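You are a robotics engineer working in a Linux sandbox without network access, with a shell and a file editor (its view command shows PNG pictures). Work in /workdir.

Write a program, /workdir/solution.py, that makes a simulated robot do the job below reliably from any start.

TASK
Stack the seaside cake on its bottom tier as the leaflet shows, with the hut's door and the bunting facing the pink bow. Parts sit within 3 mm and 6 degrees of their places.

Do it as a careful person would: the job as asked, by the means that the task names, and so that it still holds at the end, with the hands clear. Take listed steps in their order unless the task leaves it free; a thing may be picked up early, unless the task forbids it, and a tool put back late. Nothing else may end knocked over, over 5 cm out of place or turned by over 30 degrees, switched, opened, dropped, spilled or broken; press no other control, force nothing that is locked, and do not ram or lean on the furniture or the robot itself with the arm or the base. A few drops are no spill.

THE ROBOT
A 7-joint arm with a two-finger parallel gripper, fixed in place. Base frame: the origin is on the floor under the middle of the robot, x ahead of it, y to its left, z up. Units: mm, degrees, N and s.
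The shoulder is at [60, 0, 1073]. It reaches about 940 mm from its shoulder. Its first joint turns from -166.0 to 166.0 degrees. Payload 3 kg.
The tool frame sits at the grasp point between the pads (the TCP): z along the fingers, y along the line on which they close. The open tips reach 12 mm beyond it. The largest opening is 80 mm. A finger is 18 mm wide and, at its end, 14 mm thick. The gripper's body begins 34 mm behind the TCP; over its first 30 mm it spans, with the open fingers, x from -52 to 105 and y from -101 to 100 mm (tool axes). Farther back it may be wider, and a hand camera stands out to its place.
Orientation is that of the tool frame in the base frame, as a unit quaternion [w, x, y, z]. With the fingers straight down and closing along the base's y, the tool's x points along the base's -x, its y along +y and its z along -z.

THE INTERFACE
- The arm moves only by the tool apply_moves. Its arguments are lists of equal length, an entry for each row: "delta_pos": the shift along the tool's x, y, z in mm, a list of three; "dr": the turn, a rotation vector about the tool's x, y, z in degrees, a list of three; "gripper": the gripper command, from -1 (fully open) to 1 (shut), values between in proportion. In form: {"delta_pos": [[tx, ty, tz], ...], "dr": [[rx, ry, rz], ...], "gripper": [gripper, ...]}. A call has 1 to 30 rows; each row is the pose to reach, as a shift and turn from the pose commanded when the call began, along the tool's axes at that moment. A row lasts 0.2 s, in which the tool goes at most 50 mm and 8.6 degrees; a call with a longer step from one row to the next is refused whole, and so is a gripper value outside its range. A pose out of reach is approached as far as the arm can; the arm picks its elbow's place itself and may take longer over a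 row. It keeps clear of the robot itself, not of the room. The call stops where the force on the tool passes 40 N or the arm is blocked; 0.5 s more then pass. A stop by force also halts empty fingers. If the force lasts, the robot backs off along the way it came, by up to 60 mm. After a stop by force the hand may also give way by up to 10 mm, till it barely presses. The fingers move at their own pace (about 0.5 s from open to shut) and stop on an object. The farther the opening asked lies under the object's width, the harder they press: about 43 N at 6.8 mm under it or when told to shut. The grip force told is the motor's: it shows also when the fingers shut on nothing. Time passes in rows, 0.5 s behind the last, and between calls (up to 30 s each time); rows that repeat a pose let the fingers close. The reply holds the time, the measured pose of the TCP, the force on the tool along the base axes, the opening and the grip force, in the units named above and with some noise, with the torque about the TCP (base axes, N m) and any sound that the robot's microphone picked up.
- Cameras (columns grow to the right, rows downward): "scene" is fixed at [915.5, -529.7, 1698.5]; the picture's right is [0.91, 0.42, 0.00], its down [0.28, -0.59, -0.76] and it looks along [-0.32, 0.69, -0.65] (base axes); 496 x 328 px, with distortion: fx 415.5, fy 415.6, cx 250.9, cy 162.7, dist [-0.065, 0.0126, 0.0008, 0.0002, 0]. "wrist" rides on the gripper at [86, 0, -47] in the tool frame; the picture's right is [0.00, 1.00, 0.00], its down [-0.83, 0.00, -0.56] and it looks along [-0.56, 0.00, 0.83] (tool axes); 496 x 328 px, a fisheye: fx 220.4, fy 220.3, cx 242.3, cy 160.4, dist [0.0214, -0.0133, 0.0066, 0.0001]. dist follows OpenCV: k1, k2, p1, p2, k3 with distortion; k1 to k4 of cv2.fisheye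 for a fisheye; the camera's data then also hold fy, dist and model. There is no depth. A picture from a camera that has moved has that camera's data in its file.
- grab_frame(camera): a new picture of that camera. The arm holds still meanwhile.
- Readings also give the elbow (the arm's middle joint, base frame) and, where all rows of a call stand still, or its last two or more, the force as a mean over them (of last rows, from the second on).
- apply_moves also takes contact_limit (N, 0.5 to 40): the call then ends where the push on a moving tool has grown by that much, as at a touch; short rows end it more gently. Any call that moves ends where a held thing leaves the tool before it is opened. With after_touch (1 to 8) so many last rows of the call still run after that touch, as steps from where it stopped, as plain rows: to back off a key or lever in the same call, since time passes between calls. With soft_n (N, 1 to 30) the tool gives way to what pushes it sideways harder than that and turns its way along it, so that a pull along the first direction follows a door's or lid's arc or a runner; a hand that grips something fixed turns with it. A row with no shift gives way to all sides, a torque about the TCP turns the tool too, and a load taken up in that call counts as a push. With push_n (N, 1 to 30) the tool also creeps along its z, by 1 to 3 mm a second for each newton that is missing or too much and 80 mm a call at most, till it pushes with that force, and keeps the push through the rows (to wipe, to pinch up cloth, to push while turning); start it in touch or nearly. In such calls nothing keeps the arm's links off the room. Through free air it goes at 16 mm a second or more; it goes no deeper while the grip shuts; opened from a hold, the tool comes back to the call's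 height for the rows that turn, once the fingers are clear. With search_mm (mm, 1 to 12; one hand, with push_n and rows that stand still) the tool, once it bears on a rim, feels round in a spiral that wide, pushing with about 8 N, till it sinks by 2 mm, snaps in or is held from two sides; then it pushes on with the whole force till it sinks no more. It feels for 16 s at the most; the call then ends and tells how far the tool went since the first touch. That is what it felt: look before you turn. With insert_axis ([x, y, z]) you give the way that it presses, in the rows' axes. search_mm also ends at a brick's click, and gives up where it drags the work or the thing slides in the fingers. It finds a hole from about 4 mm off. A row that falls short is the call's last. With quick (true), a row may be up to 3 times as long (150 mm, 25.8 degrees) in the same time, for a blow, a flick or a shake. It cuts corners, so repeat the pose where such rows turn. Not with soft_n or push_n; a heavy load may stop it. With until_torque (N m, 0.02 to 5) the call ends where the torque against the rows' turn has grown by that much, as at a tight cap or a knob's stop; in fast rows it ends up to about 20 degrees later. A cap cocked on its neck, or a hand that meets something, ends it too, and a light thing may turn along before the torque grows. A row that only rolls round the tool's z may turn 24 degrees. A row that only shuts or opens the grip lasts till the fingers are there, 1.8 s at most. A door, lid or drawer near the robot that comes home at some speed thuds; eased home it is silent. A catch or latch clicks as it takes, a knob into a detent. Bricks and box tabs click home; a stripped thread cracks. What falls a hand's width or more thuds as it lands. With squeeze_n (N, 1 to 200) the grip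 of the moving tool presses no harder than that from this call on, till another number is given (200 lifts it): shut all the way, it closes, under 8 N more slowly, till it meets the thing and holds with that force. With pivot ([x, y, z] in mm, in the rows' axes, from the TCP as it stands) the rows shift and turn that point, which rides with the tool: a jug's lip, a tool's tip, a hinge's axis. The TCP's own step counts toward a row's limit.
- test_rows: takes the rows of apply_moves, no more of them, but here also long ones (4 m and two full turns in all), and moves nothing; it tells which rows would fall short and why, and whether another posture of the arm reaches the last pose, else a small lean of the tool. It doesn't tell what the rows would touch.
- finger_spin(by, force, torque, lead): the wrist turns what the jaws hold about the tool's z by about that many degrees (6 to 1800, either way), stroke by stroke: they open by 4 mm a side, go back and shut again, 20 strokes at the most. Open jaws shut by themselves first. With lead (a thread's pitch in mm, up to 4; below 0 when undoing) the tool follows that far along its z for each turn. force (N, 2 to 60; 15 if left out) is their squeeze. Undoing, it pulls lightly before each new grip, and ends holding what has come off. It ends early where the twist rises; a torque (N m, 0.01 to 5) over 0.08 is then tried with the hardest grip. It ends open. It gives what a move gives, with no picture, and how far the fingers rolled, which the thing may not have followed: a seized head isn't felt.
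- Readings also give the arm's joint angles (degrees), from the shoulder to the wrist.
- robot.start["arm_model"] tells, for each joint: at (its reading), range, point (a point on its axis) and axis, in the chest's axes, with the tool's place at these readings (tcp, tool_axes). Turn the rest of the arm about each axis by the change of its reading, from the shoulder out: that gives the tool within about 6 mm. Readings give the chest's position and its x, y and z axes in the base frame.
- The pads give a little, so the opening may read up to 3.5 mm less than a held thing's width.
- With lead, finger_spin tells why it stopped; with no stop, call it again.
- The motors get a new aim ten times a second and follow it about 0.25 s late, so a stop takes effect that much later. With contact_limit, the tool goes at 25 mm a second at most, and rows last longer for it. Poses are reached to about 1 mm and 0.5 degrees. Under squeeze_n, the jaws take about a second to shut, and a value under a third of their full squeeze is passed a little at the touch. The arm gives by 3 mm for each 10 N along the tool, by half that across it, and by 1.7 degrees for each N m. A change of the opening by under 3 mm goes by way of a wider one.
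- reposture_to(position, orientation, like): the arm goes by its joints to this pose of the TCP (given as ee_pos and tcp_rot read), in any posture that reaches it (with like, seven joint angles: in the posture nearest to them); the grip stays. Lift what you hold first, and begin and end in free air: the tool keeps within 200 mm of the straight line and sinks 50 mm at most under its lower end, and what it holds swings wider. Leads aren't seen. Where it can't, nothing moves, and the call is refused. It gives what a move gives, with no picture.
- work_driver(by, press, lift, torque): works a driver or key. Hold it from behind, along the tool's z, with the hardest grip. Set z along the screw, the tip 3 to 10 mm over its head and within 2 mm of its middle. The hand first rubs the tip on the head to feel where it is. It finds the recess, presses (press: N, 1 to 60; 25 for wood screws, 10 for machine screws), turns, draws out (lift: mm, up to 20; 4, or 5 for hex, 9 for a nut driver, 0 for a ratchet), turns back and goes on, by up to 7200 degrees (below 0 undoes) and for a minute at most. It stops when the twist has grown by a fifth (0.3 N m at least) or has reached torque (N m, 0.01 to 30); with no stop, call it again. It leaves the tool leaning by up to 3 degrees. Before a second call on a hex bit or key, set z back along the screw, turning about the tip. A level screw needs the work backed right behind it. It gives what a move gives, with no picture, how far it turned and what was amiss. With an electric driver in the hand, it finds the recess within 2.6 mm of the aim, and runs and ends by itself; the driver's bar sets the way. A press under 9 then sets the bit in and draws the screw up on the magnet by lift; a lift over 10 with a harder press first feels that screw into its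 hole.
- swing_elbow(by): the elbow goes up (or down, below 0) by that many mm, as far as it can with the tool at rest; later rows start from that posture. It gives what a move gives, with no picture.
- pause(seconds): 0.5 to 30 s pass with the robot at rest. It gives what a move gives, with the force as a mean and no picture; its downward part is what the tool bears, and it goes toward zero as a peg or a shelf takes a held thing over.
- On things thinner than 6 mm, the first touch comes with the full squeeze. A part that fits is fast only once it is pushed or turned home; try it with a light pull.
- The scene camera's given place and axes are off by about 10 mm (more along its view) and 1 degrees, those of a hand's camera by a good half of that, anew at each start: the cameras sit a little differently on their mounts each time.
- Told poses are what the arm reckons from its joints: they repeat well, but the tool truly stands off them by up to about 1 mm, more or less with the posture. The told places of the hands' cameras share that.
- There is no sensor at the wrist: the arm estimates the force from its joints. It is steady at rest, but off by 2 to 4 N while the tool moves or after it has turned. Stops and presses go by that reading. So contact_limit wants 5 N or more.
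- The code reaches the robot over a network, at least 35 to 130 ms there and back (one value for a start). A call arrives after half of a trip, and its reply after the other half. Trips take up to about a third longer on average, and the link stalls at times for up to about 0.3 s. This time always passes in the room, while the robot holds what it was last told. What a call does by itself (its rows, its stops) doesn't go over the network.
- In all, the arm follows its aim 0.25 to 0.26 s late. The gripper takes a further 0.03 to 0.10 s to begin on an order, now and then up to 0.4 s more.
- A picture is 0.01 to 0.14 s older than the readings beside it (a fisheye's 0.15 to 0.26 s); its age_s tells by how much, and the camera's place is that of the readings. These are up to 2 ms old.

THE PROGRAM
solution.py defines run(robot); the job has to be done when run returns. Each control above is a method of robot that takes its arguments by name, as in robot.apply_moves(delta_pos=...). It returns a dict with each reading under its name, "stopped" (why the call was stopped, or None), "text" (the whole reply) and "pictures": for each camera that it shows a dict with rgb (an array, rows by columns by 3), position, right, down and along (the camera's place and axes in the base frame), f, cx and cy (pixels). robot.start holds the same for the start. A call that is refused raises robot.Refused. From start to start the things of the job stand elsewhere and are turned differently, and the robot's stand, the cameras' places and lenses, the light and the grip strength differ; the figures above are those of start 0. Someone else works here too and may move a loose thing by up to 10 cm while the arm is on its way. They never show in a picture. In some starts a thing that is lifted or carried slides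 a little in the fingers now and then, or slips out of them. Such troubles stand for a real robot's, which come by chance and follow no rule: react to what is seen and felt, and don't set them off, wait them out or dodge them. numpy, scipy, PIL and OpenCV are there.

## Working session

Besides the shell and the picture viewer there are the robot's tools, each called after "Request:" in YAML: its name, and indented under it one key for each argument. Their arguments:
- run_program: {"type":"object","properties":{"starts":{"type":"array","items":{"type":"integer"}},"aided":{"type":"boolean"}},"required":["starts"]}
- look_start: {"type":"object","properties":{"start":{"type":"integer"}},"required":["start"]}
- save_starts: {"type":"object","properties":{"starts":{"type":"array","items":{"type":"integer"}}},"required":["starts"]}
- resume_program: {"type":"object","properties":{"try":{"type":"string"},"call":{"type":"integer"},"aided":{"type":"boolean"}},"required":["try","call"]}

Start 0 reads:
t: 0.0
ee_pos: [390.6, -15.5, 1096.6]
tcp_rot: [0.0, -0.001, 1.0, 0.0]
contact_force: [0.0, 0.0, 0.0]
ft_torque: [0.0, 0.0, 0.0]
gripper_width: 80.0
gripper_force: 0.0
joint angles: [1.7, -41.0, -3.8, 152.2, -2.7, 68.9, -0.3]
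elbow: [-85.1, -10.0, 1365.1]
chest position: [0.1, -0.0, 1073.2]
chest axes: [[1.0, 0.0004, 0.0], [-0.0004, 1.0, 0.0], [0.0, 0.0, 1.0]]
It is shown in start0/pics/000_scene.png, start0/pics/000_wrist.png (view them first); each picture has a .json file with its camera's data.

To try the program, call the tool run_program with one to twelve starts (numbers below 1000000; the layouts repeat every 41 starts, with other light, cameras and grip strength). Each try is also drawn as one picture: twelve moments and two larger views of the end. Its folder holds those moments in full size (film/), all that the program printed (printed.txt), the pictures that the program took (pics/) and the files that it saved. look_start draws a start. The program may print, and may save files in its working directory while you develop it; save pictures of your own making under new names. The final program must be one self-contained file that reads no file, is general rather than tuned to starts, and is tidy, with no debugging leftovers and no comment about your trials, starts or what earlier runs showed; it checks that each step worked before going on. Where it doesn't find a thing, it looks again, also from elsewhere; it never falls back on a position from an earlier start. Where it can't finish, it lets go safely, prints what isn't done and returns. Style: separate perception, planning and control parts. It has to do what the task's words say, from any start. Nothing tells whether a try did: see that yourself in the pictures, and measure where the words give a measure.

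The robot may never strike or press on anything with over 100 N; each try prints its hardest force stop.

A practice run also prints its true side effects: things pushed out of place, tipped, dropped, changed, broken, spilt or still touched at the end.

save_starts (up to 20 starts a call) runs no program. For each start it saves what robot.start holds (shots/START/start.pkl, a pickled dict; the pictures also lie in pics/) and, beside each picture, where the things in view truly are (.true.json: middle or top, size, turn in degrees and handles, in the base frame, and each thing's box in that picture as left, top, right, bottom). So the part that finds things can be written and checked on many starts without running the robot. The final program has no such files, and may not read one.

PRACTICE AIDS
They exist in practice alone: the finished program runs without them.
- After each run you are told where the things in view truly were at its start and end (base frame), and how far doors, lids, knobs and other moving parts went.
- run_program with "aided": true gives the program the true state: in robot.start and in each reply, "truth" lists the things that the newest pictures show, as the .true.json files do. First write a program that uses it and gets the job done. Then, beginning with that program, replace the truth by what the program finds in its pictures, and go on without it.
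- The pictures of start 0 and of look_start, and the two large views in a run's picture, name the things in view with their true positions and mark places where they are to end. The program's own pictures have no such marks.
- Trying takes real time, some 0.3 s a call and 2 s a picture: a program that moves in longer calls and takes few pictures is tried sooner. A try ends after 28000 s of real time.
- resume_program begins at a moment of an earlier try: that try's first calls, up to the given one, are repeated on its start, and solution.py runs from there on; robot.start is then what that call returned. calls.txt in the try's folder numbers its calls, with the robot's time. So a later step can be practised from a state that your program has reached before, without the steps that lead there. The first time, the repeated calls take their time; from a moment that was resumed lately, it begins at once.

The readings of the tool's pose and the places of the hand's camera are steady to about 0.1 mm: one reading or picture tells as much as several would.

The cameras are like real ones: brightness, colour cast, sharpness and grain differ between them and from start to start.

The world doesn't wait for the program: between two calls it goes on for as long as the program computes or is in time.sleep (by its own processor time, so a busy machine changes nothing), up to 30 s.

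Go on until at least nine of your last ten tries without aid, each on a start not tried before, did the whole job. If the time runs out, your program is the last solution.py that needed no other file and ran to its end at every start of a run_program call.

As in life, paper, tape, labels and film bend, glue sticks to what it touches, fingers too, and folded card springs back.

```bash
cd /workdir; ls -laR . | head -50; cat start0/pics/*.json
```

```text
.:
total 16
drwxr-xr-x  4 agent agent 4096 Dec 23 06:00 .
drwxr-xr-x 22 root  root  4096 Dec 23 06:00 ..
drwxr-xr-x  2 agent agent 4096 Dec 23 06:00 pics
drwxr-xr-x  3 agent agent 4096 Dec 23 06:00 start0

./pics:
total 8
drwxr-xr-x 2 agent agent 4096 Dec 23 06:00 .
drwxr-xr-x 4 agent agent 4096 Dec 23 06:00 ..

./start0:
total 12
drwxr-xr-x 3 agent agent 4096 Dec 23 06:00 .
drwxr-xr-x 4 agent agent 4096 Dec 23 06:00 ..
drwxr-xr-x 2 agent agent 4096 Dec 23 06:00 pics

./start0/pics:
total 456
drwxr-xr-x 2 agent agent   4096 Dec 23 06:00 .
drwxr-xr-x 3 agent agent   4096 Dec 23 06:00 ..
-rw-r--r-- 1 agent agent    273 Jan  1  1970 000_scene.json
-rw-r--r-- 1 agent agent 228504 Jan  1  1970 000_scene.png
-rw-r--r-- 1 agent agent    268 Jan  1  1970 000_wrist.json
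-rw-r--r-- 1 agent agent 217963 Jan  1  1970 000_wrist.png
{"position": [915.5, -529.7, 1698.5], "right": [0.9064, 0.4223, 0.0], "down": [0.2752, -0.5907, -0.7585], "along": [-0.3204, 0.6875, -0.6517], "f": 415.5, "cx": 250.9, "cy": 162.7, "fy": 415.6, "dist": [-0.065, 0.0126, 0.0008, 0.0002, 0], "model": "radial", "age_s": 0.074}{"position": [304.8, -15.2, 1144.6], "right": [-0.0016, 1.0, 0.0001], "down": [0.8273, 0.0013, 0.5618], "along": [0.5618, 0.001, -0.8273], "f": 220.4, "cx": 242.3, "cy": 160.4, "fy": 220.3, "dist": [0.0214, -0.0133, 0.0066, 0.0001], "model": "fisheye", "age_s": 0.232}
```

View /workdir/start0/pics/000_scene.png

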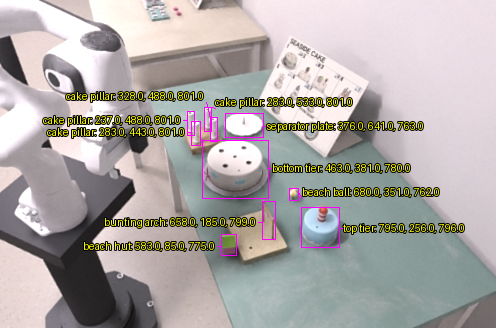

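View /workdir/start0/pics/000_wrist.png

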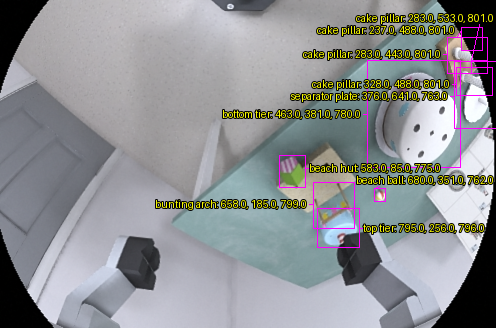

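Request:
save_starts:
  starts: [0,1,2,3,4,5,6,7,8,9,10,11,12,13,14,15,16,17,18,19]

```text
shots/0: start.pkl, pics/000_scene.true.json, pics/000_wrist.true.json
shots/1: start.pkl, pics/000_scene.true.json, pics/000_wrist.true.json
shots/2: start.pkl, pics/000_scene.true.json, pics/000_wrist.true.json
shots/3: start.pkl, pics/000_scene.true.json, pics/000_wrist.true.json
shots/4: start.pkl, pics/000_scene.true.json, pics/000_wrist.true.json
shots/5: start.pkl, pics/000_scene.true.json, pics/000_wrist.true.json
shots/6: start.pkl, pics/000_scene.true.json, pics/000_wrist.true.json
shots/7: start.pkl, pics/000_scene.true.json, pics/000_wrist.true.json
shots/8: start.pkl, pics/000_scene.true.json, pics/000_wrist.true.json
shots/9: start.pkl, pics/000_scene.true.json, pics/000_wrist.true.json
shots/10: start.pkl, pics/000_scene.true.json, pics/000_wrist.true.json
shots/11: start.pkl, pics/000_scene.true.json, pics/000_wrist.true.json
shots/12: start.pkl, pics/000_scene.true.json, pics/000_wrist.true.json
shots/13: start.pkl, pics/000_scene.true.json, pics/000_wrist.true.json
shots/14: start.pkl, pics/000_scene.true.json, pics/000_wrist.true.json
shots/15: start.pkl, pics/000_scene.true.json, pics/000_wrist.true.json
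shots/16: start.pkl, pics/000_scene.true.json, pics/000_wrist.true.json
shots/17: start.pkl, pics/000_scene.true.json, pics/000_wrist.true.json
shots/18: start.pkl, pics/000_scene.true.json, pics/000_wrist.true.json
shots/19: start.pkl, pics/000_scene.true.json, pics/000_wrist.true.json
```

Request:
look_start:
  start: 1

```text
t: 0.0
ee_pos: [443.3, 16.6, 1038.3]
tcp_rot: [0.003, -0.001, 1.0, 0.0]
contact_force: [0.0, 0.0, 0.0]
ft_torque: [0.0, 0.0, 0.0]
gripper_width: 80.1
gripper_force: 0.0
joint angles: [2.5, -26.9, 0.0, 151.1, -0.1, 55.6, 2.4]
elbow: [-9.2, -2.8, 1392.0]
chest position: [-0.2, -0.1, 1073.0]
chest axes: [[1.0, 0.0, 0.0], [0.0, 1.0, 0.0], [0.0, 0.0, 1.0]]
pictures: runs/002_start1/pics/000_scene.png, runs/002_start1/pics/000_wrist.png
```

```bash
cd /workdir; ls -R shots/0 runs; cat shots/0/pics/*.true.json; python3 -c "
import pickle
d=pickle.load(open('shots/0/start.pkl','rb'))
for k,v in d.items():
    if k=='pictures':
        for c,p in v.items(): print(c,{a:(b if a!='rgb' else b.shape) for a,b in p.items()})
    else: print(k,v)
"; nproc; free -g; python3 -V; pip list 2>/dev/null
```

```text
runs:
002_start1

runs/002_start1:
pics

runs/002_start1/pics:
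000_scene.json
000_scene.png
000_wrist.json
000_wrist.png

shots/0:
pics
start.pkl

shots/0/pics:
000_scene.json
000_scene.png
000_scene.true.json
000_wrist.json
000_wrist.png
000_wrist.true.json
{"time_s": 0.0, "things": [{"name": "bottom tier", "centre": [463.0, 381.0, 780.0], "size": [218.0, 218.0, 80.0], "yaw": -54.0, "tilt": 0, "foot_top_z": [740.0, 820.0], "box": [202, 140, 268, 198]}, {"name": "cake pillar", "centre": [237.0, 488.0, 801.0], "size": [26.0, 26.0, 115.0], "yaw": -45.0, "tilt": 0, "foot_top_z": [744.0, 859.0], "box": [187, 111, 194, 135]}, {"name": "cake pillar", "centre": [283.0, 443.0, 801.0], "size": [26.0, 26.0, 115.0], "yaw": -45.0, "tilt": 0, "foot_top_z": [744.0, 859.0], "box": [191, 121, 200, 145]}, {"name": "cake pillar", "centre": [283.0, 533.0, 801.0], "size": [26.0, 26.0, 115.0], "yaw": -45.0, "tilt": 0, "foot_top_z": [744.0, 859.0], "box": [204, 107, 211, 131]}, {"name": "cake pillar", "centre": [328.0, 488.0, 801.0], "size": [26.0, 26.0, 115.0], "yaw": -45.0, "tilt": 0, "foot_top_z": [744.0, 859.0], "box": [210, 117, 217, 141]}, {"name": "separator plate", "centre": [376.0, 641.0, 763.0], "size": [141.0, 141.0, 47.0], "yaw": -116.0, "tilt": 0, "foot_top_z": [740.0, 787.0], "box": [225, 113, 263, 137]}, {"name": "top tier", "centre": [795.0, 256.0, 796.0], "size": [98.0, 98.0, 112.0], "yaw": 84.0, "tilt": 0, "foot_top_z": [740.0, 852.0], "box": [301, 207, 339, 247]}, {"name": "beach hut", "centre": [583.0, 85.0, 775.0], "size": [45.0, 36.0, 70.0], "yaw": 121.0, "tilt": 0, "foot_top_z": [740.0, 810.0], "box": [221, 234, 236, 255]}, {"name": "beach ball", "centre": [680.0, 351.0, 762.0], "size": [28.0, 26.0, 45.0], "yaw": -107.0, "tilt": 0, "foot_top_z": [740.0, 785.0], "box": [289, 188, 298, 200]}, {"name": "bunting arch", "centre": [658.0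, 185.0, 799.0], "size": [76.0, 8.0, 109.0], "yaw": -45.0, "tilt": 2, "foot_top_z": [744.0, 853.0], "box": [262, 201, 275, 239]}]}{"time_s": 0.0, "things": [{"name": "bottom tier", "centre": [463.0, 381.0, 780.0], "size": [218.0, 218.0, 80.0], "yaw": -54.0, "tilt": 0, "foot_top_z": [740.0, 820.0], "box": [367, 60, 460, 167]}, {"name": "cake pillar", "centre": [237.0, 488.0, 801.0], "size": [26.0, 26.0, 115.0], "yaw": -45.0, "tilt": 0, "foot_top_z": [744.0, 859.0], "box": [461, 27, 482, 50]}, {"name": "cake pillar", "centre": [283.0, 443.0, 801.0], "size": [26.0, 26.0, 115.0], "yaw": -45.0, "tilt": 0, "foot_top_z": [744.0, 859.0], "box": [447, 37, 487, 73]}, {"name": "cake pillar", "centre": [283.0, 533.0, 801.0], "size": [26.0, 26.0, 115.0], "yaw": -45.0, "tilt": 0, "foot_top_z": [744.0, 859.0], "box": [471, 60, 487, 73]}, {"name": "cake pillar", "centre": [328.0, 488.0, 801.0], "size": [26.0, 26.0, 115.0], "yaw": -45.0, "tilt": 0, "foot_top_z": [744.0, 859.0], "box": [456, 67, 492, 95]}, {"name": "separator plate", "centre": [376.0, 641.0, 763.0], "size": [141.0, 141.0, 47.0], "yaw": -116.0, "tilt": 0, "foot_top_z": [740.0, 787.0], "box": [454, 61, 496, 128]}, {"name": "top tier", "centre": [795.0, 256.0, 796.0], "size": [98.0, 98.0, 112.0], "yaw": 84.0, "tilt": 0, "foot_top_z": [740.0, 852.0], "box": [317, 208, 359, 247]}, {"name": "beach hut", "centre": [583.0, 85.0, 775.0], "size": [45.0, 36.0, 70.0], "yaw": 121.0, "tilt": 0, "foot_top_z": [740.0, 810.0], "box": [279, 155, 305, 187]}, {"name": "beach ball", "centre": [680.0, 351.0, 762.0], "size": [28.0, 26.0, 45.0], "yaw": -107.0, "tilt": 0, "foot_top_z": [740.0, 785.0], "box": [374, 188, 385, 201]}, {"name": "bunting arch", "centre": [658.0, 185.0, 799.0], "size": [76.0, 8.0, 109.0], "yaw": -45.0, "tilt": 2, "foot_top_z":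 [744.0, 853.0], "box": [313, 182, 354, 228]}]}stopped None
text t: 0.0
ee_pos: [390.6, -15.5, 1096.6]
tcp_rot: [0.0, -0.001, 1.0, 0.0]
contact_force: [0.0, 0.0, 0.0]
ft_torque: [0.0, 0.0, 0.0]
gripper_width: 80.0
gripper_force: 0.0
joint angles: [1.7, -41.0, -3.8, 152.2, -2.7, 68.9, -0.3]
elbow: [-85.1, -10.0, 1365.1]
chest position: [0.1, -0.0, 1073.2]
chest axes: [[1.0, 0.0004, 0.0], [-0.0004, 1.0, 0.0], [0.0, 0.0, 1.0]]
t 0.0
ee_pos [390.6, -15.5, 1096.6]
tcp_rot [0.0, -0.001, 1.0, 0.0]
contact_force [0.0, 0.0, 0.0]
ft_torque [0.0, 0.0, 0.0]
gripper_width 80.0
gripper_force 0.0
joint angles [1.7, -41.0, -3.8, 152.2, -2.7, 68.9, -0.3]
elbow [-85.1, -10.0, 1365.1]
chest position [0.1, -0.0, 1073.2]
chest axes [[1.0, 0.0004, 0.0], [-0.0004, 1.0, 0.0], [0.0, 0.0, 1.0]]
scene {'position': array([ 915.5, -529.7, 1698.5]), 'right': array([0.9064, 0.4223, 0.    ]), 'down': array([ 0.2752, -0.5907, -0.7585]), 'along': array([-0.3204,  0.6875, -0.6517]), 'f': 415.5, 'cx': 250.9, 'cy': 162.7, 'fy': 415.6, 'dist': array([-0.065 ,  0.0126,  0.0008,  0.0002,  0.    ]), 'model': 'radial', 'age_s': 0.074, 'rgb': (328, 496, 3)}
wrist {'position': array([ 304.8,  -15.2, 1144.6]), 'right': array([-1.6e-03,  1.0e+00,  1.0e-04]), 'down': array([0.8273, 0.0013, 0.5618]), 'along': array([ 0.5618,  0.001 , -0.8273]), 'f': 220.4, 'cx': 242.3, 'cy': 160.4, 'fy': 220.3, 'dist': array([ 0.0214, -0.0133,  0.0066,  0.0001]), 'model': 'fisheye', 'age_s': 0.232, 'rgb': (328, 496, 3)}
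arm_model {'at': [1.68, -41.03, -3.84, 152.16, -2.71, 68.86, -0.28], 'range': [[-164.0, 164.0], [-99.0, 99.0], [-164.0, 164.0], [6.0, 174.0], [-164.0, 164.0], [-33.0, 179.0], [-209.0, 119.0]], 'point': [[60.0, 0.0, 0.0], [60.0, 0.0, 0.0], [-147.3, -6.1, 238.4], [-85.1, -9.8, 292.4], [302.7, -15.3, 230.6], [302.7, -15.3, 230.6], [390.7, -15.7, 123.5]], 'axis': [[0.0, 0.0, 1.0], [-0.0293, 0.9996, 0.0], [-0.6561, -0.0193, 0.7544], [0.0212, 0.9988, 0.044], [0.9325, -0.0039, -0.3612], [0.0041, 1.0, -0.0002], [-0.0006, -0.0002, -1.0]], 'slides': [False, False, False, False, False, False, False], 'tcp': [390.6, -15.7, 23.5], 'tool_axes': [[-1.0, -0.0008, 0.0006], [-0.0008, 1.0, -0.0002], [-0.0006, -0.0002, -1.0]]}
2
               total        used        free      shared  buff/cache   available
Mem:               3           0           3           0           0           3
Swap:              0           0           0
Python 3.13.15
```

View /workdir/runs/002_start1/pics/000_scene.png

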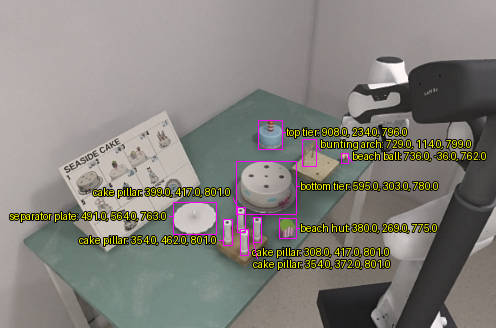

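View /workdir/runs/002_start1/pics/000_wrist.png

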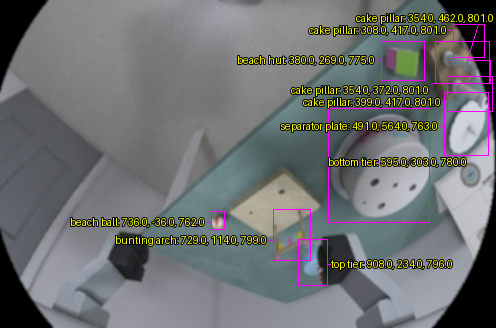

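Request:
save_starts:
  starts: [20,21,22,23,24,25,26,27,28,29,30,31,32,33,34,35,36,37,38,39]

```text
shots/20: start.pkl, pics/000_scene.true.json, pics/000_wrist.true.json
shots/21: start.pkl, pics/000_scene.true.json, pics/000_wrist.true.json
shots/22: start.pkl, pics/000_scene.true.json, pics/000_wrist.true.json
shots/23: start.pkl, pics/000_scene.true.json, pics/000_wrist.true.json
shots/24: start.pkl, pics/000_scene.true.json, pics/000_wrist.true.json
shots/25: start.pkl, pics/000_scene.true.json, pics/000_wrist.true.json
shots/26: start.pkl, pics/000_scene.true.json, pics/000_wrist.true.json
shots/27: start.pkl, pics/000_scene.true.json, pics/000_wrist.true.json
shots/28: start.pkl, pics/000_scene.true.json, pics/000_wrist.true.json
shots/29: start.pkl, pics/000_scene.true.json, pics/000_wrist.true.json
shots/30: start.pkl, pics/000_scene.true.json, pics/000_wrist.true.json
shots/31: start.pkl, pics/000_scene.true.json, pics/000_wrist.true.json
shots/32: start.pkl, pics/000_scene.true.json, pics/000_wrist.true.json
shots/33: start.pkl, pics/000_scene.true.json, pics/000_wrist.true.json
shots/34: start.pkl, pics/000_scene.true.json, pics/000_wrist.true.json
shots/35: start.pkl, pics/000_scene.true.json, pics/000_wrist.true.json
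shots/36: start.pkl, pics/000_scene.true.json, pics/000_wrist.true.json
shots/37: start.pkl, pics/000_scene.true.json, pics/000_wrist.true.json
shots/38: start.pkl, pics/000_scene.true.json, pics/000_wrist.true.json
shots/39: start.pkl, pics/000_scene.true.json, pics/000_wrist.true.json
```

```bash
cd /workdir; mkdir -p tmp; cat > tmp/mos.py <<'E'
import pickle,cv2,numpy as np,sys
def load(s): return pickle.load(open(f'shots/{s}/start.pkl','rb'))
for nm,rng in (('a',range(0,12)),('b',range(12,24))):
  for cam in ('scene','wrist'):
    ims=[]
    for s in rng:
        im=load(s)['pictures'][cam]['rgb'][:,:,::-1].copy()
        cv2.putText(im,str(s),(5,20),0,0.7,(0,0,255),2); ims.append(im)
    cv2.imwrite(f'tmp/m_{cam}_{nm}.png',np.vstack([np.hstack(ims[i:i+3]) for i in range(0,12,3)]))
E
python3 tmp/mos.py; python3 -c "
import cv2,scipy,numpy;print(cv2.__version__,scipy.__version__,numpy.__version__)"
```

```text
4.12.0 1.16.1 2.3.5
```

View /workdir/tmp/m_scene_a.png

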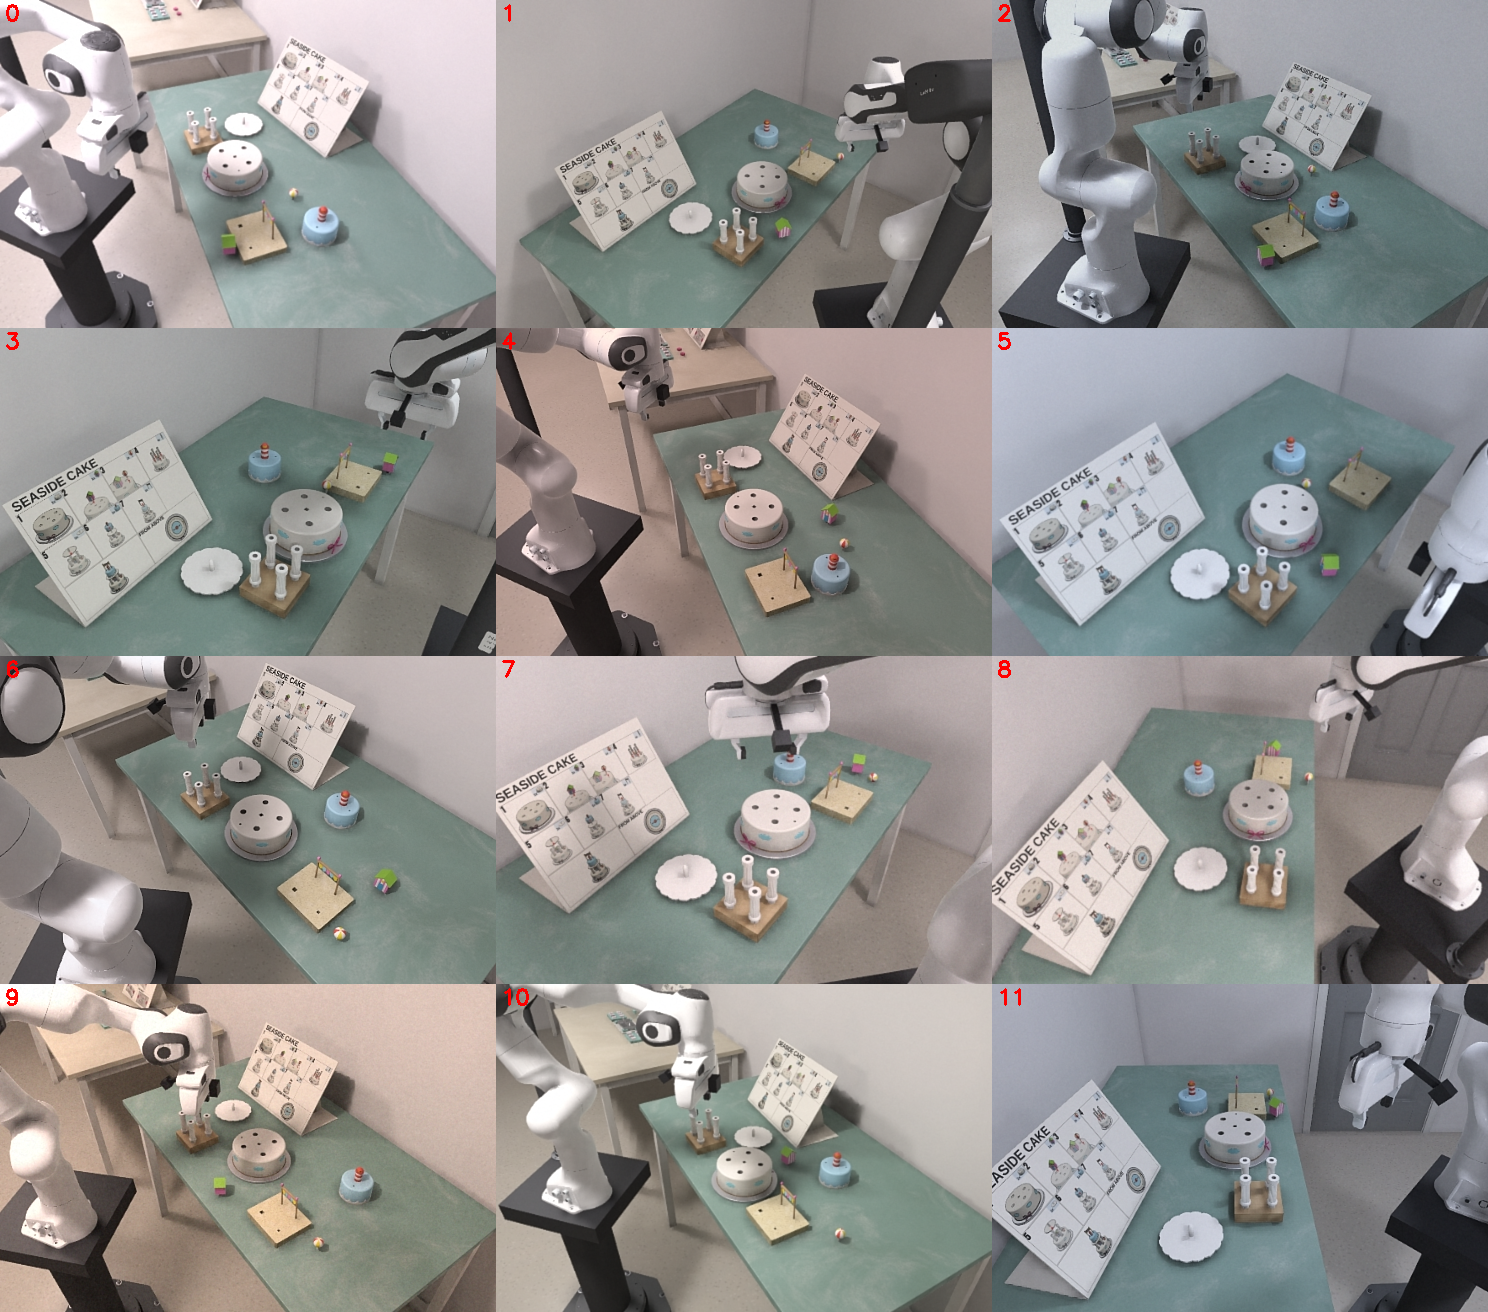

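```bash
cd /workdir; cat > tmp/tab.py <<'E'
import json,pickle,numpy as np
for s in range(40):
    T={}
    for c in ('scene','wrist'):
        for t in json.load(open(f'shots/{s}/pics/000_{c}.true.json'))['things']:
            T[(t['name'],tuple(t['centre']))]=t
    d=pickle.load(open(f'shots/{s}/start.pkl','rb'))
    o=[]
    pl=[t for t in T.values() if t['name']=='cake pillar']
    for n in ['bottom tier','separator plate','top tier','beach hut','beach ball','bunting arch']:
        for t in T.values():
            if t['name']==n: o.append('%s(%d,%d,y%d%s)'%(n.split()[-1][:3] if n[0]!='t' else 'top',t['centre'][0],t['centre'][1],t['yaw'],'' if t['tilt']==0 else ',t%d'%t['tilt']))
    print(s,'z',pl[0]['foot_top_z'][0]-4,'sh',d['chest position'][2],len(pl),np.mean([p['centre'][:2] for p in pl],0).round(),pl[0]['yaw'],*o)
print(set((t['name'],tuple(t['size'])) for s in range(40) for t in json.load(open(f'shots/{s}/pics/000_scene.true.json'))['things']))
for s in range(0,40,3):
    d=pickle.load(open(f'shots/{s}/start.pkl','rb'))
    p=d['pictures']['wrist'];q=d['pictures']['scene']
    print(s,d['ee_pos'],d['tcp_rot'],p['position']-d['ee_pos'],p['along'],p['f'],p['cx'],p['cy'],p['dist'],p['rgb'].shape,'|',q['position'],q['f'],q['rgb'].shape)
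E
python3 tmp/tab.py
```

```text
0 z 740.0 sh 1073.2 4 [283. 488.] -45.0 tie(463,381,y-54) pla(376,641,y-116) top(795,256,y84) hut(583,85,y121) bal(680,351,y-107) arc(658,185,y-45,t2)
1 z 740.0 sh 1073.0 4 [354. 417.] -45.0 tie(595,303,y-55) pla(491,564,y140) top(908,234,y46) hut(380,269,y98) bal(736,-36,y-107) arc(729,114,y-45,t2)
2 z 740.0 sh 1073.0 4 [ 71. 629.] -45.0 tie(315,569,y-39) pla(232,798,y-126) top(545,420,y-149) hut(386,190,y120) bal(461,649,y-66) arc(446,326,y-45,t2)
3 z 740.0 sh 1072.9 4 [  5. 545.] 0.0 tie(209,578,y-11) pla(-34,695,y4) top(385,813,y127) hut(600,487,y3) bal(397,606,y27) arc(485,596,y0,t2)
4 z 740.0 sh 1072.8 4 [318. 453.] -45.0 tie(517,326,y160) pla(340,644,y-148) top(796,205,y-50) hut(732,435,y-21) bal(805,335,y152) arc(694,149,y-45,t2)
5 z 740.0 sh 1073.1 4 [445. 545.] -90.0 tie(541,343,y-99) pla(597,603,y170) top(681,129,y-34) hut(364,389,y133) bal(574,186,y98) arc(496,65,y-90,t2)
6 z 740.0 sh 1073.1 4 [141. 559.] -45.0 tie(335,441,y-144) pla(238,728,y-113) top(578,530,y-62) hut(670,275,y-40) bal(546,123,y-120) arc(517,255,y-45,t2)
7 z 740.0 sh 1073.1 4 [353. 276.] -45.0 tie(610,169,y-149) pla(472,412,y62) top(866,69,y113) hut(853,-155,y154) bal(810,-193,y-123,t70) arc(729,-27,y-45,t2)
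8 z 740.0 sh 1072.9 4 [283. 417.] -45.0 tie(503,261,y-133) pla(432,520,y-106) top(731,331,y134) hut(707,21,y24) bal(523,21,y171) arc(658,114,y-45,t2)
9 z 740.0 sh 1073.0 4 [318. 453.] -45.0 tie(564,377,y159) pla(410,647,y24) top(894,284,y68) hut(470,205,y102) bal(791,45,y59) arc(694,150,y-45,t2)
10 z 740.0 sh 1072.9 4 [318. 382.] -45.0 tie(523,207,y137) pla(484,459,y-40) top(811,299,y-6) hut(643,339,y-125) bal(856,25,y-45) arc(694,79,y-45,t2)
11 z 740.0 sh 1073.0 4 [424. 417.] -45.0 tie(636,285,y-48) pla(460,603,y-72) top(910,222,y100) hut(666,55,y85) bal(761,-21,y88) arc(800,114,y-45,t2)
12 z 740.0 sh 1073.0 4 [141. 629.] -45.0 tie(374,551,y-45) pla(208,815,y-145) top(603,490,y-14) hut(336,377,y160) bal(628,273,y147) arc(517,326,y-45,t2)
13 z 740.0 sh 1073.1 4 [ 55. 495.] 0.0 tie(271,627,y-8) pla(28,683,y6) top(616,656,y118) hut(685,504,y-33) bal(327,455,y29) arc(535,546,y0,t2)
14 z 740.0 sh 1073.0 4 [-45. 495.] 0.0 tie(194,609,y-101) pla(-84,662,y115) top(403,759,y15) hut(469,399,y152) bal(635,556,y-77,t93) arc(435,546,y0,t2)
15 z 740.0 sh 1072.9 4 [283. 488.] -45.0 tie(514,364,y-31) pla(405,623,y-17) top(796,232,y152) hut(540,136,y138) bal(747,501,y109) arc(658,185,y-45,t2)
16 z 740.0 sh 1073.0 4 [247. 453.] -45.0 tie(458,324,y44) pla(355,567,y-40) top(733,284,y-149) hut(690,6,y-37) bal(516,178,y82) arc(623,149,y-45,t2)
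17 z 740.0 sh 1072.9 4 [318. 382.] -45.0 tie(528,313,y-38) pla(383,557,y100) top(733,217,y-126) hut(617,-24,y80) bal(492,106,y127) arc(694,79,y-45,t2)
18 z 740.0 sh 1073.0 4 [354. 488.] -45.0 tie(618,359,y148) pla(369,684,y119) top(860,289,y142) hut(494,222,y178) bal(778,205,y29) arc(729,185,y-45,t2)
19 z 740.0 sh 1073.0 4 [283. 417.] -45.0 tie(409,244,y-119) pla(385,547,y-39) top(834,236,y-116) hut(617,353,y28) bal(580,6,y-73) arc(658,114,y-45,t2)
20 z 740.0 sh 1073.2 4 [  5. 545.] 0.0 tie(236,600,y-46) pla(-127,721,y-27) top(493,739,y-21) hut(618,601,y-79) bal(441,526,y-1,t3) arc(485,596,y0,t2)
21 z 740.0 sh 1073.2 4 [247. 453.] -45.0 tie(470,373,y158) pla(343,598,y140) top(774,115,y135) hut(650,241,y179) bal(731,-19,y31,t70) arc(623,150,y-45,t2)
22 z 740.0 sh 1072.8 4 [283. 417.] -45.0 tie(543,309,y154) pla(385,543,y-39) top(791,149,y173) hut(621,-48,y160) bal(782,2,y-125) arc(658,114,y-45,t2)
23 z 740.0 sh 1073.1 4 [  5. 545.] 0.0 tie(220,600,y90) pla(-70,701,y-69) top(448,799,y110) hut(405,451,y17) bal(256,757,y-64) arc(485,596,y0,t2)
24 z 740.0 sh 1073.1 4 [283. 417.] -45.0 tie(506,368,y-129) pla(335,594,y56) top(732,259,y4) hut(346,224,y-63) bal(788,79,y-177) arc(658,114,y-45,t2)
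25 z 740.0 sh 1073.1 4 [  5. 595.] 0.0 tie(225,666,y0) pla(-4,785,y92) top(411,752,y166) hut(439,477,y106,t83) bal(291,515,y-50) arc(485,646,y0,t2)
26 z 740.0 sh 1072.9 4 [495. 595.] -90.0 tie(596,367,y-90) pla(677,572,y90) top(751,116,y43) hut(647,-5,y22) bal(418,273,y68) arc(546,115,y-90,t2)
27 z 740.0 sh 1072.9 4 [  5. 445.] 0.0 tie(207,587,y94) pla(-40,611,y116) top(529,648,y-176) hut(239,388,y5) bal(433,576,y-168) arc(485,496,y0,t2)
28 z 740.0 sh 1073.0 4 [  5. 545.] 0.0 tie(220,685,y174) pla(-4,754,y2) top(514,754,y158) hut(628,658,y26) bal(531,452,y0) arc(485,596,y0,t2)
29 z 740.0 sh 1073.0 4 [  5. 495.] 0.0 tie(216,510,y61) pla(-39,676,y179) top(382,750,y130) hut(423,403,y102) bal(518,399,y-138) arc(485,546,y0,t2)
30 z 740.0 sh 1073.0 4 [-45. 495.] 0.0 tie(191,539,y-28) pla(-190,642,y-86) top(331,782,y-51) hut(571,554,y-47,t86) bal(590,474,y89,t70) arc(435,546,y0,t2)
31 z 740.0 sh 1073.0 4 [424. 417.] -45.0 tie(679,322,y111) pla(519,561,y127) top(919,218,y-60) hut(914,14,y142) bal(530,177,y40) arc(800,114,y-45,t2)
32 z 740.0 sh 1072.9 4 [353. 488.] -45.0 tie(561,362,y67) pla(398,682,y162) top(812,247,y-48) hut(771,455,y-159) bal(700,41,y19) arc(729,185,y-45,t2)
33 z 740.0 sh 1073.1 4 [318. 453.] -45.0 tie(542,378,y-35) pla(419,582,y145) top(804,414,y-148) hut(506,148,y6) bal(376,318,y55) arc(694,149,y-45,t2)
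34 z 740.0 sh 1073.0 4 [-45. 495.] 0.0 tie(150,653,y178) pla(-93,688,y-80) top(424,730,y-17) hut(547,404,y67) bal(543,552,y-83) arc(435,546,y0,t2)
35 z 740.0 sh 1073.0 4 [ 70. 629.] -45.0 tie(311,553,y-55) pla(152,788,y32) top(587,348,y126) hut(403,181,y99) bal(603,535,y35) arc(446,326,y-45,t2)
36 z 740.0 sh 1072.9 4 [389. 382.] -45.0 tie(549,267,y-52) pla(445,531,y38) top(922,192,y-112) hut(810,298,y53) bal(660,21,y-152) arc(765,79,y-45,t2)
37 z 740.0 sh 1073.0 4 [353. 417.] -45.0 tie(498,284,y62) pla(435,583,y53) top(883,335,y168) hut(617,148,y-30) bal(805,107,y-112) arc(729,114,y-45,t2)
38 z 740.0 sh 1073.0 4 [-45. 545.] 0.0 tie(232,652,y35) pla(-62,712,y2) top(576,628,y-77) hut(435,452,y93) bal(311,467,y-29) arc(435,596,y0,t2)
39 z 740.0 sh 1073.0 4 [283. 488.] -45.0 tie(486,391,y-36) pla(382,648,y55) top(802,282,y159) hut(590,293,y14,t86) bal(491,139,y-98) arc(658,185,y-45,t2)
{('beach hut', (45.0, 36.0, 70.0)), ('separator plate', (141.0, 141.0, 47.0)), ('beach ball', (28.0, 26.0, 45.0)), ('top tier', (98.0, 98.0, 112.0)), ('bottom tier', (218.0, 218.0, 80.0)), ('leaflet', (420.0, 193.0, 265.0)), ('cake pillar', (26.0, 26.0, 115.0)), ('bunting arch', (76.0, 8.0, 109.0))}
0 [390.6, -15.5, 1096.6] [0.0, -0.001, 1.0, 0.0] [-85.8   0.3  48. ] [ 0.5618  0.001  -0.8273] 220.4 242.3 160.4 [ 0.0214 -0.0133  0.0066  0.0001] (328, 496, 3) | [ 915.5 -529.7 1698.5] 415.5 (328, 496, 3)
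3 [370.4, 419.4, 1019.5] [0.0, -0.001, 1.0, 0.0] [-86.    0.4  48. ] [ 5.624e-01 -4.000e-04 -8.268e-01] 220.4 242.3 160.4 [ 0.0214 -0.0133  0.0066  0.0001] (328, 496, 3) | [-523.8  245.2 1492.9] 415.5 (328, 496, 3)
6 [169.2, 474.4, 1068.7] [0.0, 0.0, 1.0, 0.0] [-85.5  -0.4  48.3] [ 0.5618 -0.0009 -0.8273] 220.4 242.3 160.4 [ 0.0214 -0.0133  0.0066  0.0001] (328, 496, 3) | [ 388.8 -276.5 1562.8] 353.4 (328, 496, 3)
9 [426.7, 230.6, 1057.7] [0.0, -0.001, 1.0, 0.0] [-87.    0.   47.3] [ 0.5611  0.0019 -0.8278] 220.4 242.3 160.4 [ 0.0214 -0.0133  0.0066  0.0001] (328, 496, 3) | [ 752.8 -686.2 1735.2] 415.5 (328, 496, 3)
12 [163.6, 386.0, 1095.5] [-0.001, 0.001, 1.0, 0.001] [-85.9  -0.1  48.4] [ 0.5598  0.0015 -0.8287] 220.4 242.3 160.4 [ 0.0214 -0.0133  0.0066  0.0001] (328, 496, 3) | [ 455.1 -210.6 1588.7] 372.4 (328, 496, 3)
15 [476.6, 90.6, 1054.4] [0.0, 0.0, 1.0, 0.0] [-85.6   0.4  48.2] [ 5.623e-01 -8.000e-04 -8.270e-01] 220.4 242.3 160.4 [ 0.0214 -0.0133  0.0066  0.0001] (328, 496, 3) | [-215.9  458.  1663.6] 401.9 (328, 496, 3)
18 [449.6, 86.8, 1020.4] [0.0, 0.0, 1.0, 0.0] [-86.3  -0.4  48.5] [ 5.616e-01  2.000e-04 -8.274e-01] 220.4 242.3 160.4 [ 0.0214 -0.0133  0.0066  0.0001] (328, 496, 3) | [-204.3  810.7 1382.9] 367.3 (328, 496, 3)
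21 [498.6, -71.7, 1063.1] [0.0, 0.0, 1.0, 0.0] [-85.9  -0.2  48.2] [ 5.626e-01 -6.000e-04 -8.268e-01] 220.4 242.3 160.4 [ 0.0214 -0.0133  0.0066  0.0001] (328, 496, 3) | [-338.1  677.5 1451.9] 406.1 (328, 496, 3)
24 [309.8, 432.2, 1105.5] [0.0, 0.0, 1.0, 0.0] [-85.6  -0.2  48. ] [ 5.622e-01 -4.000e-04 -8.270e-01] 220.4 242.3 160.4 [ 0.0214 -0.0133  0.0066  0.0001] (328, 496, 3) | [ 848.8 -540.  1783.1] 415.5 (328, 496, 3)
27 [-126.1, 496.3, 1027.0] [0.0, 0.0, 1.0, 0.001] [-86.   -0.3  48.2] [ 5.608e-01  8.000e-04 -8.280e-01] 220.4 242.3 160.4 [ 0.0214 -0.0133  0.0066  0.0001] (328, 496, 3) | [ 804.9  -33.8 1482.5] 415.5 (328, 496, 3)
30 [-12.3, 485.5, 1065.1] [0.0, 0.001, 1.0, 0.002] [-85.7   0.   47.9] [ 0.5625  0.0014 -0.8268] 220.4 242.3 160.4 [ 0.0214 -0.0133  0.0066  0.0001] (328, 496, 3) | [1210.2  181.  1562.6] 415.5 (328, 496, 3)
33 [164.9, 374.5, 1053.3] [0.0, 0.001, 1.0, 0.0] [-86.1   0.4  48.3] [ 0.5627 -0.0011 -0.8267] 220.4 242.3 160.4 [ 0.0214 -0.0133  0.0066  0.0001] (328, 496, 3) | [ 882.4 -324.7 1851.3] 415.5 (328, 496, 3)
36 [177.2, 434.1, 1017.2] [0.0, -0.001, 1.0, 0.0] [-85.1   0.2  47.9] [ 0.5626  0.001  -0.8268] 220.4 242.3 160.4 [ 0.0214 -0.0133  0.0066  0.0001] (328, 496, 3) | [ 763.  -535.3 1384.7] 402.8 (328, 496, 3)
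39 [321.7, 458.4, 1063.1] [0.0, 0.0, 1.0, 0.0] [-86.   -0.2  48. ] [ 0.561   0.001  -0.8278] 220.4 242.3 160.4 [ 0.0214 -0.0133  0.0066  0.0001] (328, 496, 3) | [ 329.3 -643.6 1697. ] 415.5 (328, 496, 3)
```

```bash
cd /workdir; grep -l leaflet shots/*/pics/*.true.json | head -50; python3 - <<'E'
import json
for s in range(40):
    for c in ('scene','wrist'):
        for t in json.load(open(f'shots/{s}/pics/000_{c}.true.json'))['things']:
            if t['name']=='leaflet' or t['tilt']>2: print(s,c,t)
E
```

```text
shots/20/pics/000_scene.true.json
shots/20/pics/000_wrist.true.json
shots/24/pics/000_scene.true.json
shots/24/pics/000_wrist.true.json
shots/27/pics/000_scene.true.json
shots/27/pics/000_wrist.true.json
7 scene {'name': 'beach ball', 'centre': [810.0, -193.0, 750.0], 'size': [28.0, 26.0, 45.0], 'yaw': -123.0, 'tilt': 70, 'foot_top_z': [730.0, 770.0], 'box': [373, 117, 382, 126]}
7 wrist {'name': 'beach ball', 'centre': [810.0, -193.0, 750.0], 'size': [28.0, 26.0, 45.0], 'yaw': -123.0, 'tilt': 70, 'foot_top_z': [730.0, 770.0], 'box': [102, 210, 111, 219]}
14 scene {'name': 'beach ball', 'centre': [635.0, 556.0, 753.0], 'size': [28.0, 26.0, 45.0], 'yaw': -77.0, 'tilt': 93, 'foot_top_z': [733.0, 773.0], 'box': [363, 106, 371, 117]}
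14 wrist {'name': 'beach ball', 'centre': [635.0, 556.0, 753.0], 'size': [28.0, 26.0, 45.0], 'yaw': -77.0, 'tilt': 93, 'foot_top_z': [733.0, 773.0], 'box': [333, 157, 345, 174]}
20 scene {'name': 'beach ball', 'centre': [441.0, 526.0, 768.0], 'size': [28.0, 26.0, 45.0], 'yaw': -1.0, 'tilt': 3, 'foot_top_z': [745.0, 791.0], 'box': [267, 242, 276, 251]}
20 scene {'name': 'leaflet', 'centre': [-91.0, 947.0, 873.0], 'size': [420.0, 193.0, 265.0], 'yaw': 1.0, 'tilt': 0, 'foot_top_z': [740.0, 1005.0], 'box': [252, 19, 349, 143]}
20 wrist {'name': 'beach ball', 'centre': [441.0, 526.0, 768.0], 'size': [28.0, 26.0, 45.0], 'yaw': -1.0, 'tilt': 3, 'foot_top_z': [745.0, 791.0], 'box': [227, 263, 236, 273]}
20 wrist {'name': 'leaflet', 'centre': [-91.0, 947.0, 873.0], 'size': [420.0, 193.0, 265.0], 'yaw': 1.0, 'tilt': 0, 'foot_top_z': [740.0, 1005.0], 'box': [329, -85, 490, 273]}
21 scene {'name': 'beach ball', 'centre': [731.0, -19.0, 750.0], 'size': [28.0, 26.0, 45.0], 'yaw': 31.0, 'tilt': 70, 'foot_top_z': [730.0, 770.0], 'box': [354, 124, 362, 132]}
21 wrist {'name': 'beach ball', 'centre': [731.0, -19.0, 750.0], 'size': [28.0, 26.0, 45.0], 'yaw': 31.0, 'tilt': 70, 'foot_top_z': [730.0, 770.0], 'box': [257, 183, 276, 197]}
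24 scene {'name': 'leaflet', 'centre': [582.0, 655.0, 873.0], 'size': [420.0, 193.0, 265.0], 'yaw': -41.0, 'tilt': 0, 'foot_top_z': [740.0, 1005.0], 'box': [278, 28, 386, 164]}
24 wrist {'name': 'leaflet', 'centre': [582.0, 655.0, 873.0], 'size': [420.0, 193.0, 265.0], 'yaw': -41.0, 'tilt': 0, 'foot_top_z': [740.0, 1005.0], 'box': [243, 98, 468, 322]}
25 scene {'name': 'beach hut', 'centre': [439.0, 477.0, 760.0], 'size': [45.0, 36.0, 70.0], 'yaw': 106.0, 'tilt': 83, 'foot_top_z': [734.0, 787.0], 'box': [285, 254, 305, 280]}
25 wrist {'name': 'beach hut', 'centre': [439.0, 477.0, 760.0], 'size': [45.0, 36.0, 70.0], 'yaw': 106.0, 'tilt': 83, 'foot_top_z': [734.0, 787.0], 'box': [233, 258, 257, 275]}
27 scene {'name': 'leaflet', 'centre': [-70.0, 849.0, 873.0], 'size': [420.0, 193.0, 265.0], 'yaw': -3.0, 'tilt': 0, 'foot_top_z': [740.0, 1005.0], 'box': [217, 32, 343, 164]}
27 wrist {'name': 'leaflet', 'centre': [-70.0, 849.0, 873.0], 'size': [420.0, 193.0, 265.0], 'yaw': -3.0, 'tilt': 0, 'foot_top_z': [740.0, 1005.0], 'box': [323, -33, 483, 319]}
30 scene {'name': 'beach hut', 'centre': [571.0, 554.0, 757.0], 'size': [45.0, 36.0, 70.0], 'yaw': -47.0, 'tilt': 86, 'foot_top_z': [737.0, 777.0], 'box': [297, 248, 323, 271]}
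30 scene {'name': 'beach ball', 'centre': [590.0, 474.0, 750.0], 'size': [28.0, 26.0, 45.0], 'yaw': 89.0, 'tilt': 70, 'foot_top_z': [726.0, 774.0], 'box': [275, 269, 293, 280]}
30 wrist {'name': 'beach hut', 'centre': [571.0, 554.0, 757.0], 'size': [45.0, 36.0, 70.0], 'yaw': -47.0, 'tilt': 86, 'foot_top_z': [737.0, 777.0], 'box': [253, 262, 269, 277]}
30 wrist {'name': 'beach ball', 'centre': [590.0, 474.0, 750.0], 'size': [28.0, 26.0, 45.0], 'yaw': 89.0, 'tilt': 70, 'foot_top_z': [726.0, 774.0], 'box': [232, 265, 242, 275]}
39 scene {'name': 'beach hut', 'centre': [590.0, 293.0, 757.0], 'size': [45.0, 36.0, 70.0], 'yaw': 14.0, 'tilt': 86, 'foot_top_z': [737.0, 777.0], 'box': [281, 196, 299, 216]}
39 wrist {'name': 'beach hut', 'centre': [590.0, 293.0, 757.0], 'size': [45.0, 36.0, 70.0], 'yaw': 14.0, 'tilt': 86, 'foot_top_z': [737.0, 777.0], 'box': [158, 193, 180, 211]}
```

```bash
cd /workdir; cat > solution.py <<'E'
import numpy as np, pickle
from scipy.spatial.transform import Rotation as Rot, Slerp

def quatR(q): return Rot.from_quat([q[1],q[2],q[3],q[0]]).as_matrix()
def Rz(a): return Rot.from_euler('z',a,degrees=True).as_matrix()
def Ry(a): return Rot.from_euler('y',a,degrees=True).as_matrix()
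DOWN=np.diag([-1.,1,-1])
CAM=np.array([86,0,-47.]); ALONG=np.array([-.56,0,.83])
class Arm:
    def __init__(s,robot):
        s.r=robot; s.last=robot.start; s.g=-1; s.log=[]
    @property
    def p(s): return np.array(s.last['ee_pos'])
    @property
    def R(s): return quatR(s.last['tcp_rot'])
    def go(s,p,R=None,g=None,step=40,**kw):
        if R is None: R=s.R
        if g is not None: s.g=g
        for _ in range(3):
            d=s.R.T@(np.array(p)-s.p); rv=Rot.from_matrix(s.R.T@R).as_rotvec(degrees=True)
            n=int(max(np.linalg.norm(d)/step,np.linalg.norm(rv)/8))+1
            m=min(n,30)
            s.last=s.r.apply_moves(delta_pos=[list(d*(i+1)/n) for i in range(m)],dr=[list(rv*(i+1)/n) for i in range(m)],gripper=[s.g]*m,**kw)
            if s.last['stopped']: print('STOP',s.last['text']); break
            if m==n: break
        print('go',np.round(p),'err',np.round(s.p-p,1),np.round(Rot.from_matrix(s.R.T@R).as_rotvec(degrees=True),1),s.last['joint angles'])
    def snap(s,tag,cam='wrist'):
        r=s.r.grab_frame(camera=cam); s.log.append((tag,r)); pickle.dump(s.log,open('log.pkl','wb')); return r
    def look(s,target,az,dist,tilt,tag):
        R=Rz(az)@Ry(-tilt)@DOWN
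        p=np.array(target)-R@(CAM+ALONG*dist)
        s.go(p,R); return s.snap(tag)

def run(robot):
    a=Arm(robot)
    print(robot.start['truth'])
    c=np.array([582,655,873.]); u=Rz(-41)@[1,0,0]; v=Rz(-41)@[0,1,0]
    a.go([400,430,1100],Rz(49)@DOWN)
    r=a.look(c-20*v,49,300,20,'far')
    print(r['text'])
    for z,dy in ((50,10),(-20,-30)):
        for x in ((-140,-50,50,140) if z>0 else (140,50,-50,-140)):
            a.look(c+x*u+dy*v+[0,0,z],49,190,18,'leaf')
    a.go([500,430,1100],Rz(49)@DOWN)
    a.look([506,368,820],30,220,-25,'tier')
    a.look([283,417,830],50,220,0,'pillars')
    a.look([335,594,760],60,220,0,'plate')
    a.go([400,330,1000])
    a.look([346,224,775],30,170,0,'hut')
    a.go([500,230,1000])
    a.look([658,114,800],40,200,0,'arch')
    a.look([732,259,800],20,220,0,'top')
    a.go([700,130,1000])
    a.look([788,79,762],0,170,0,'ball')
    a.go([700,130,1000])
E
```

```text
(no output)
```

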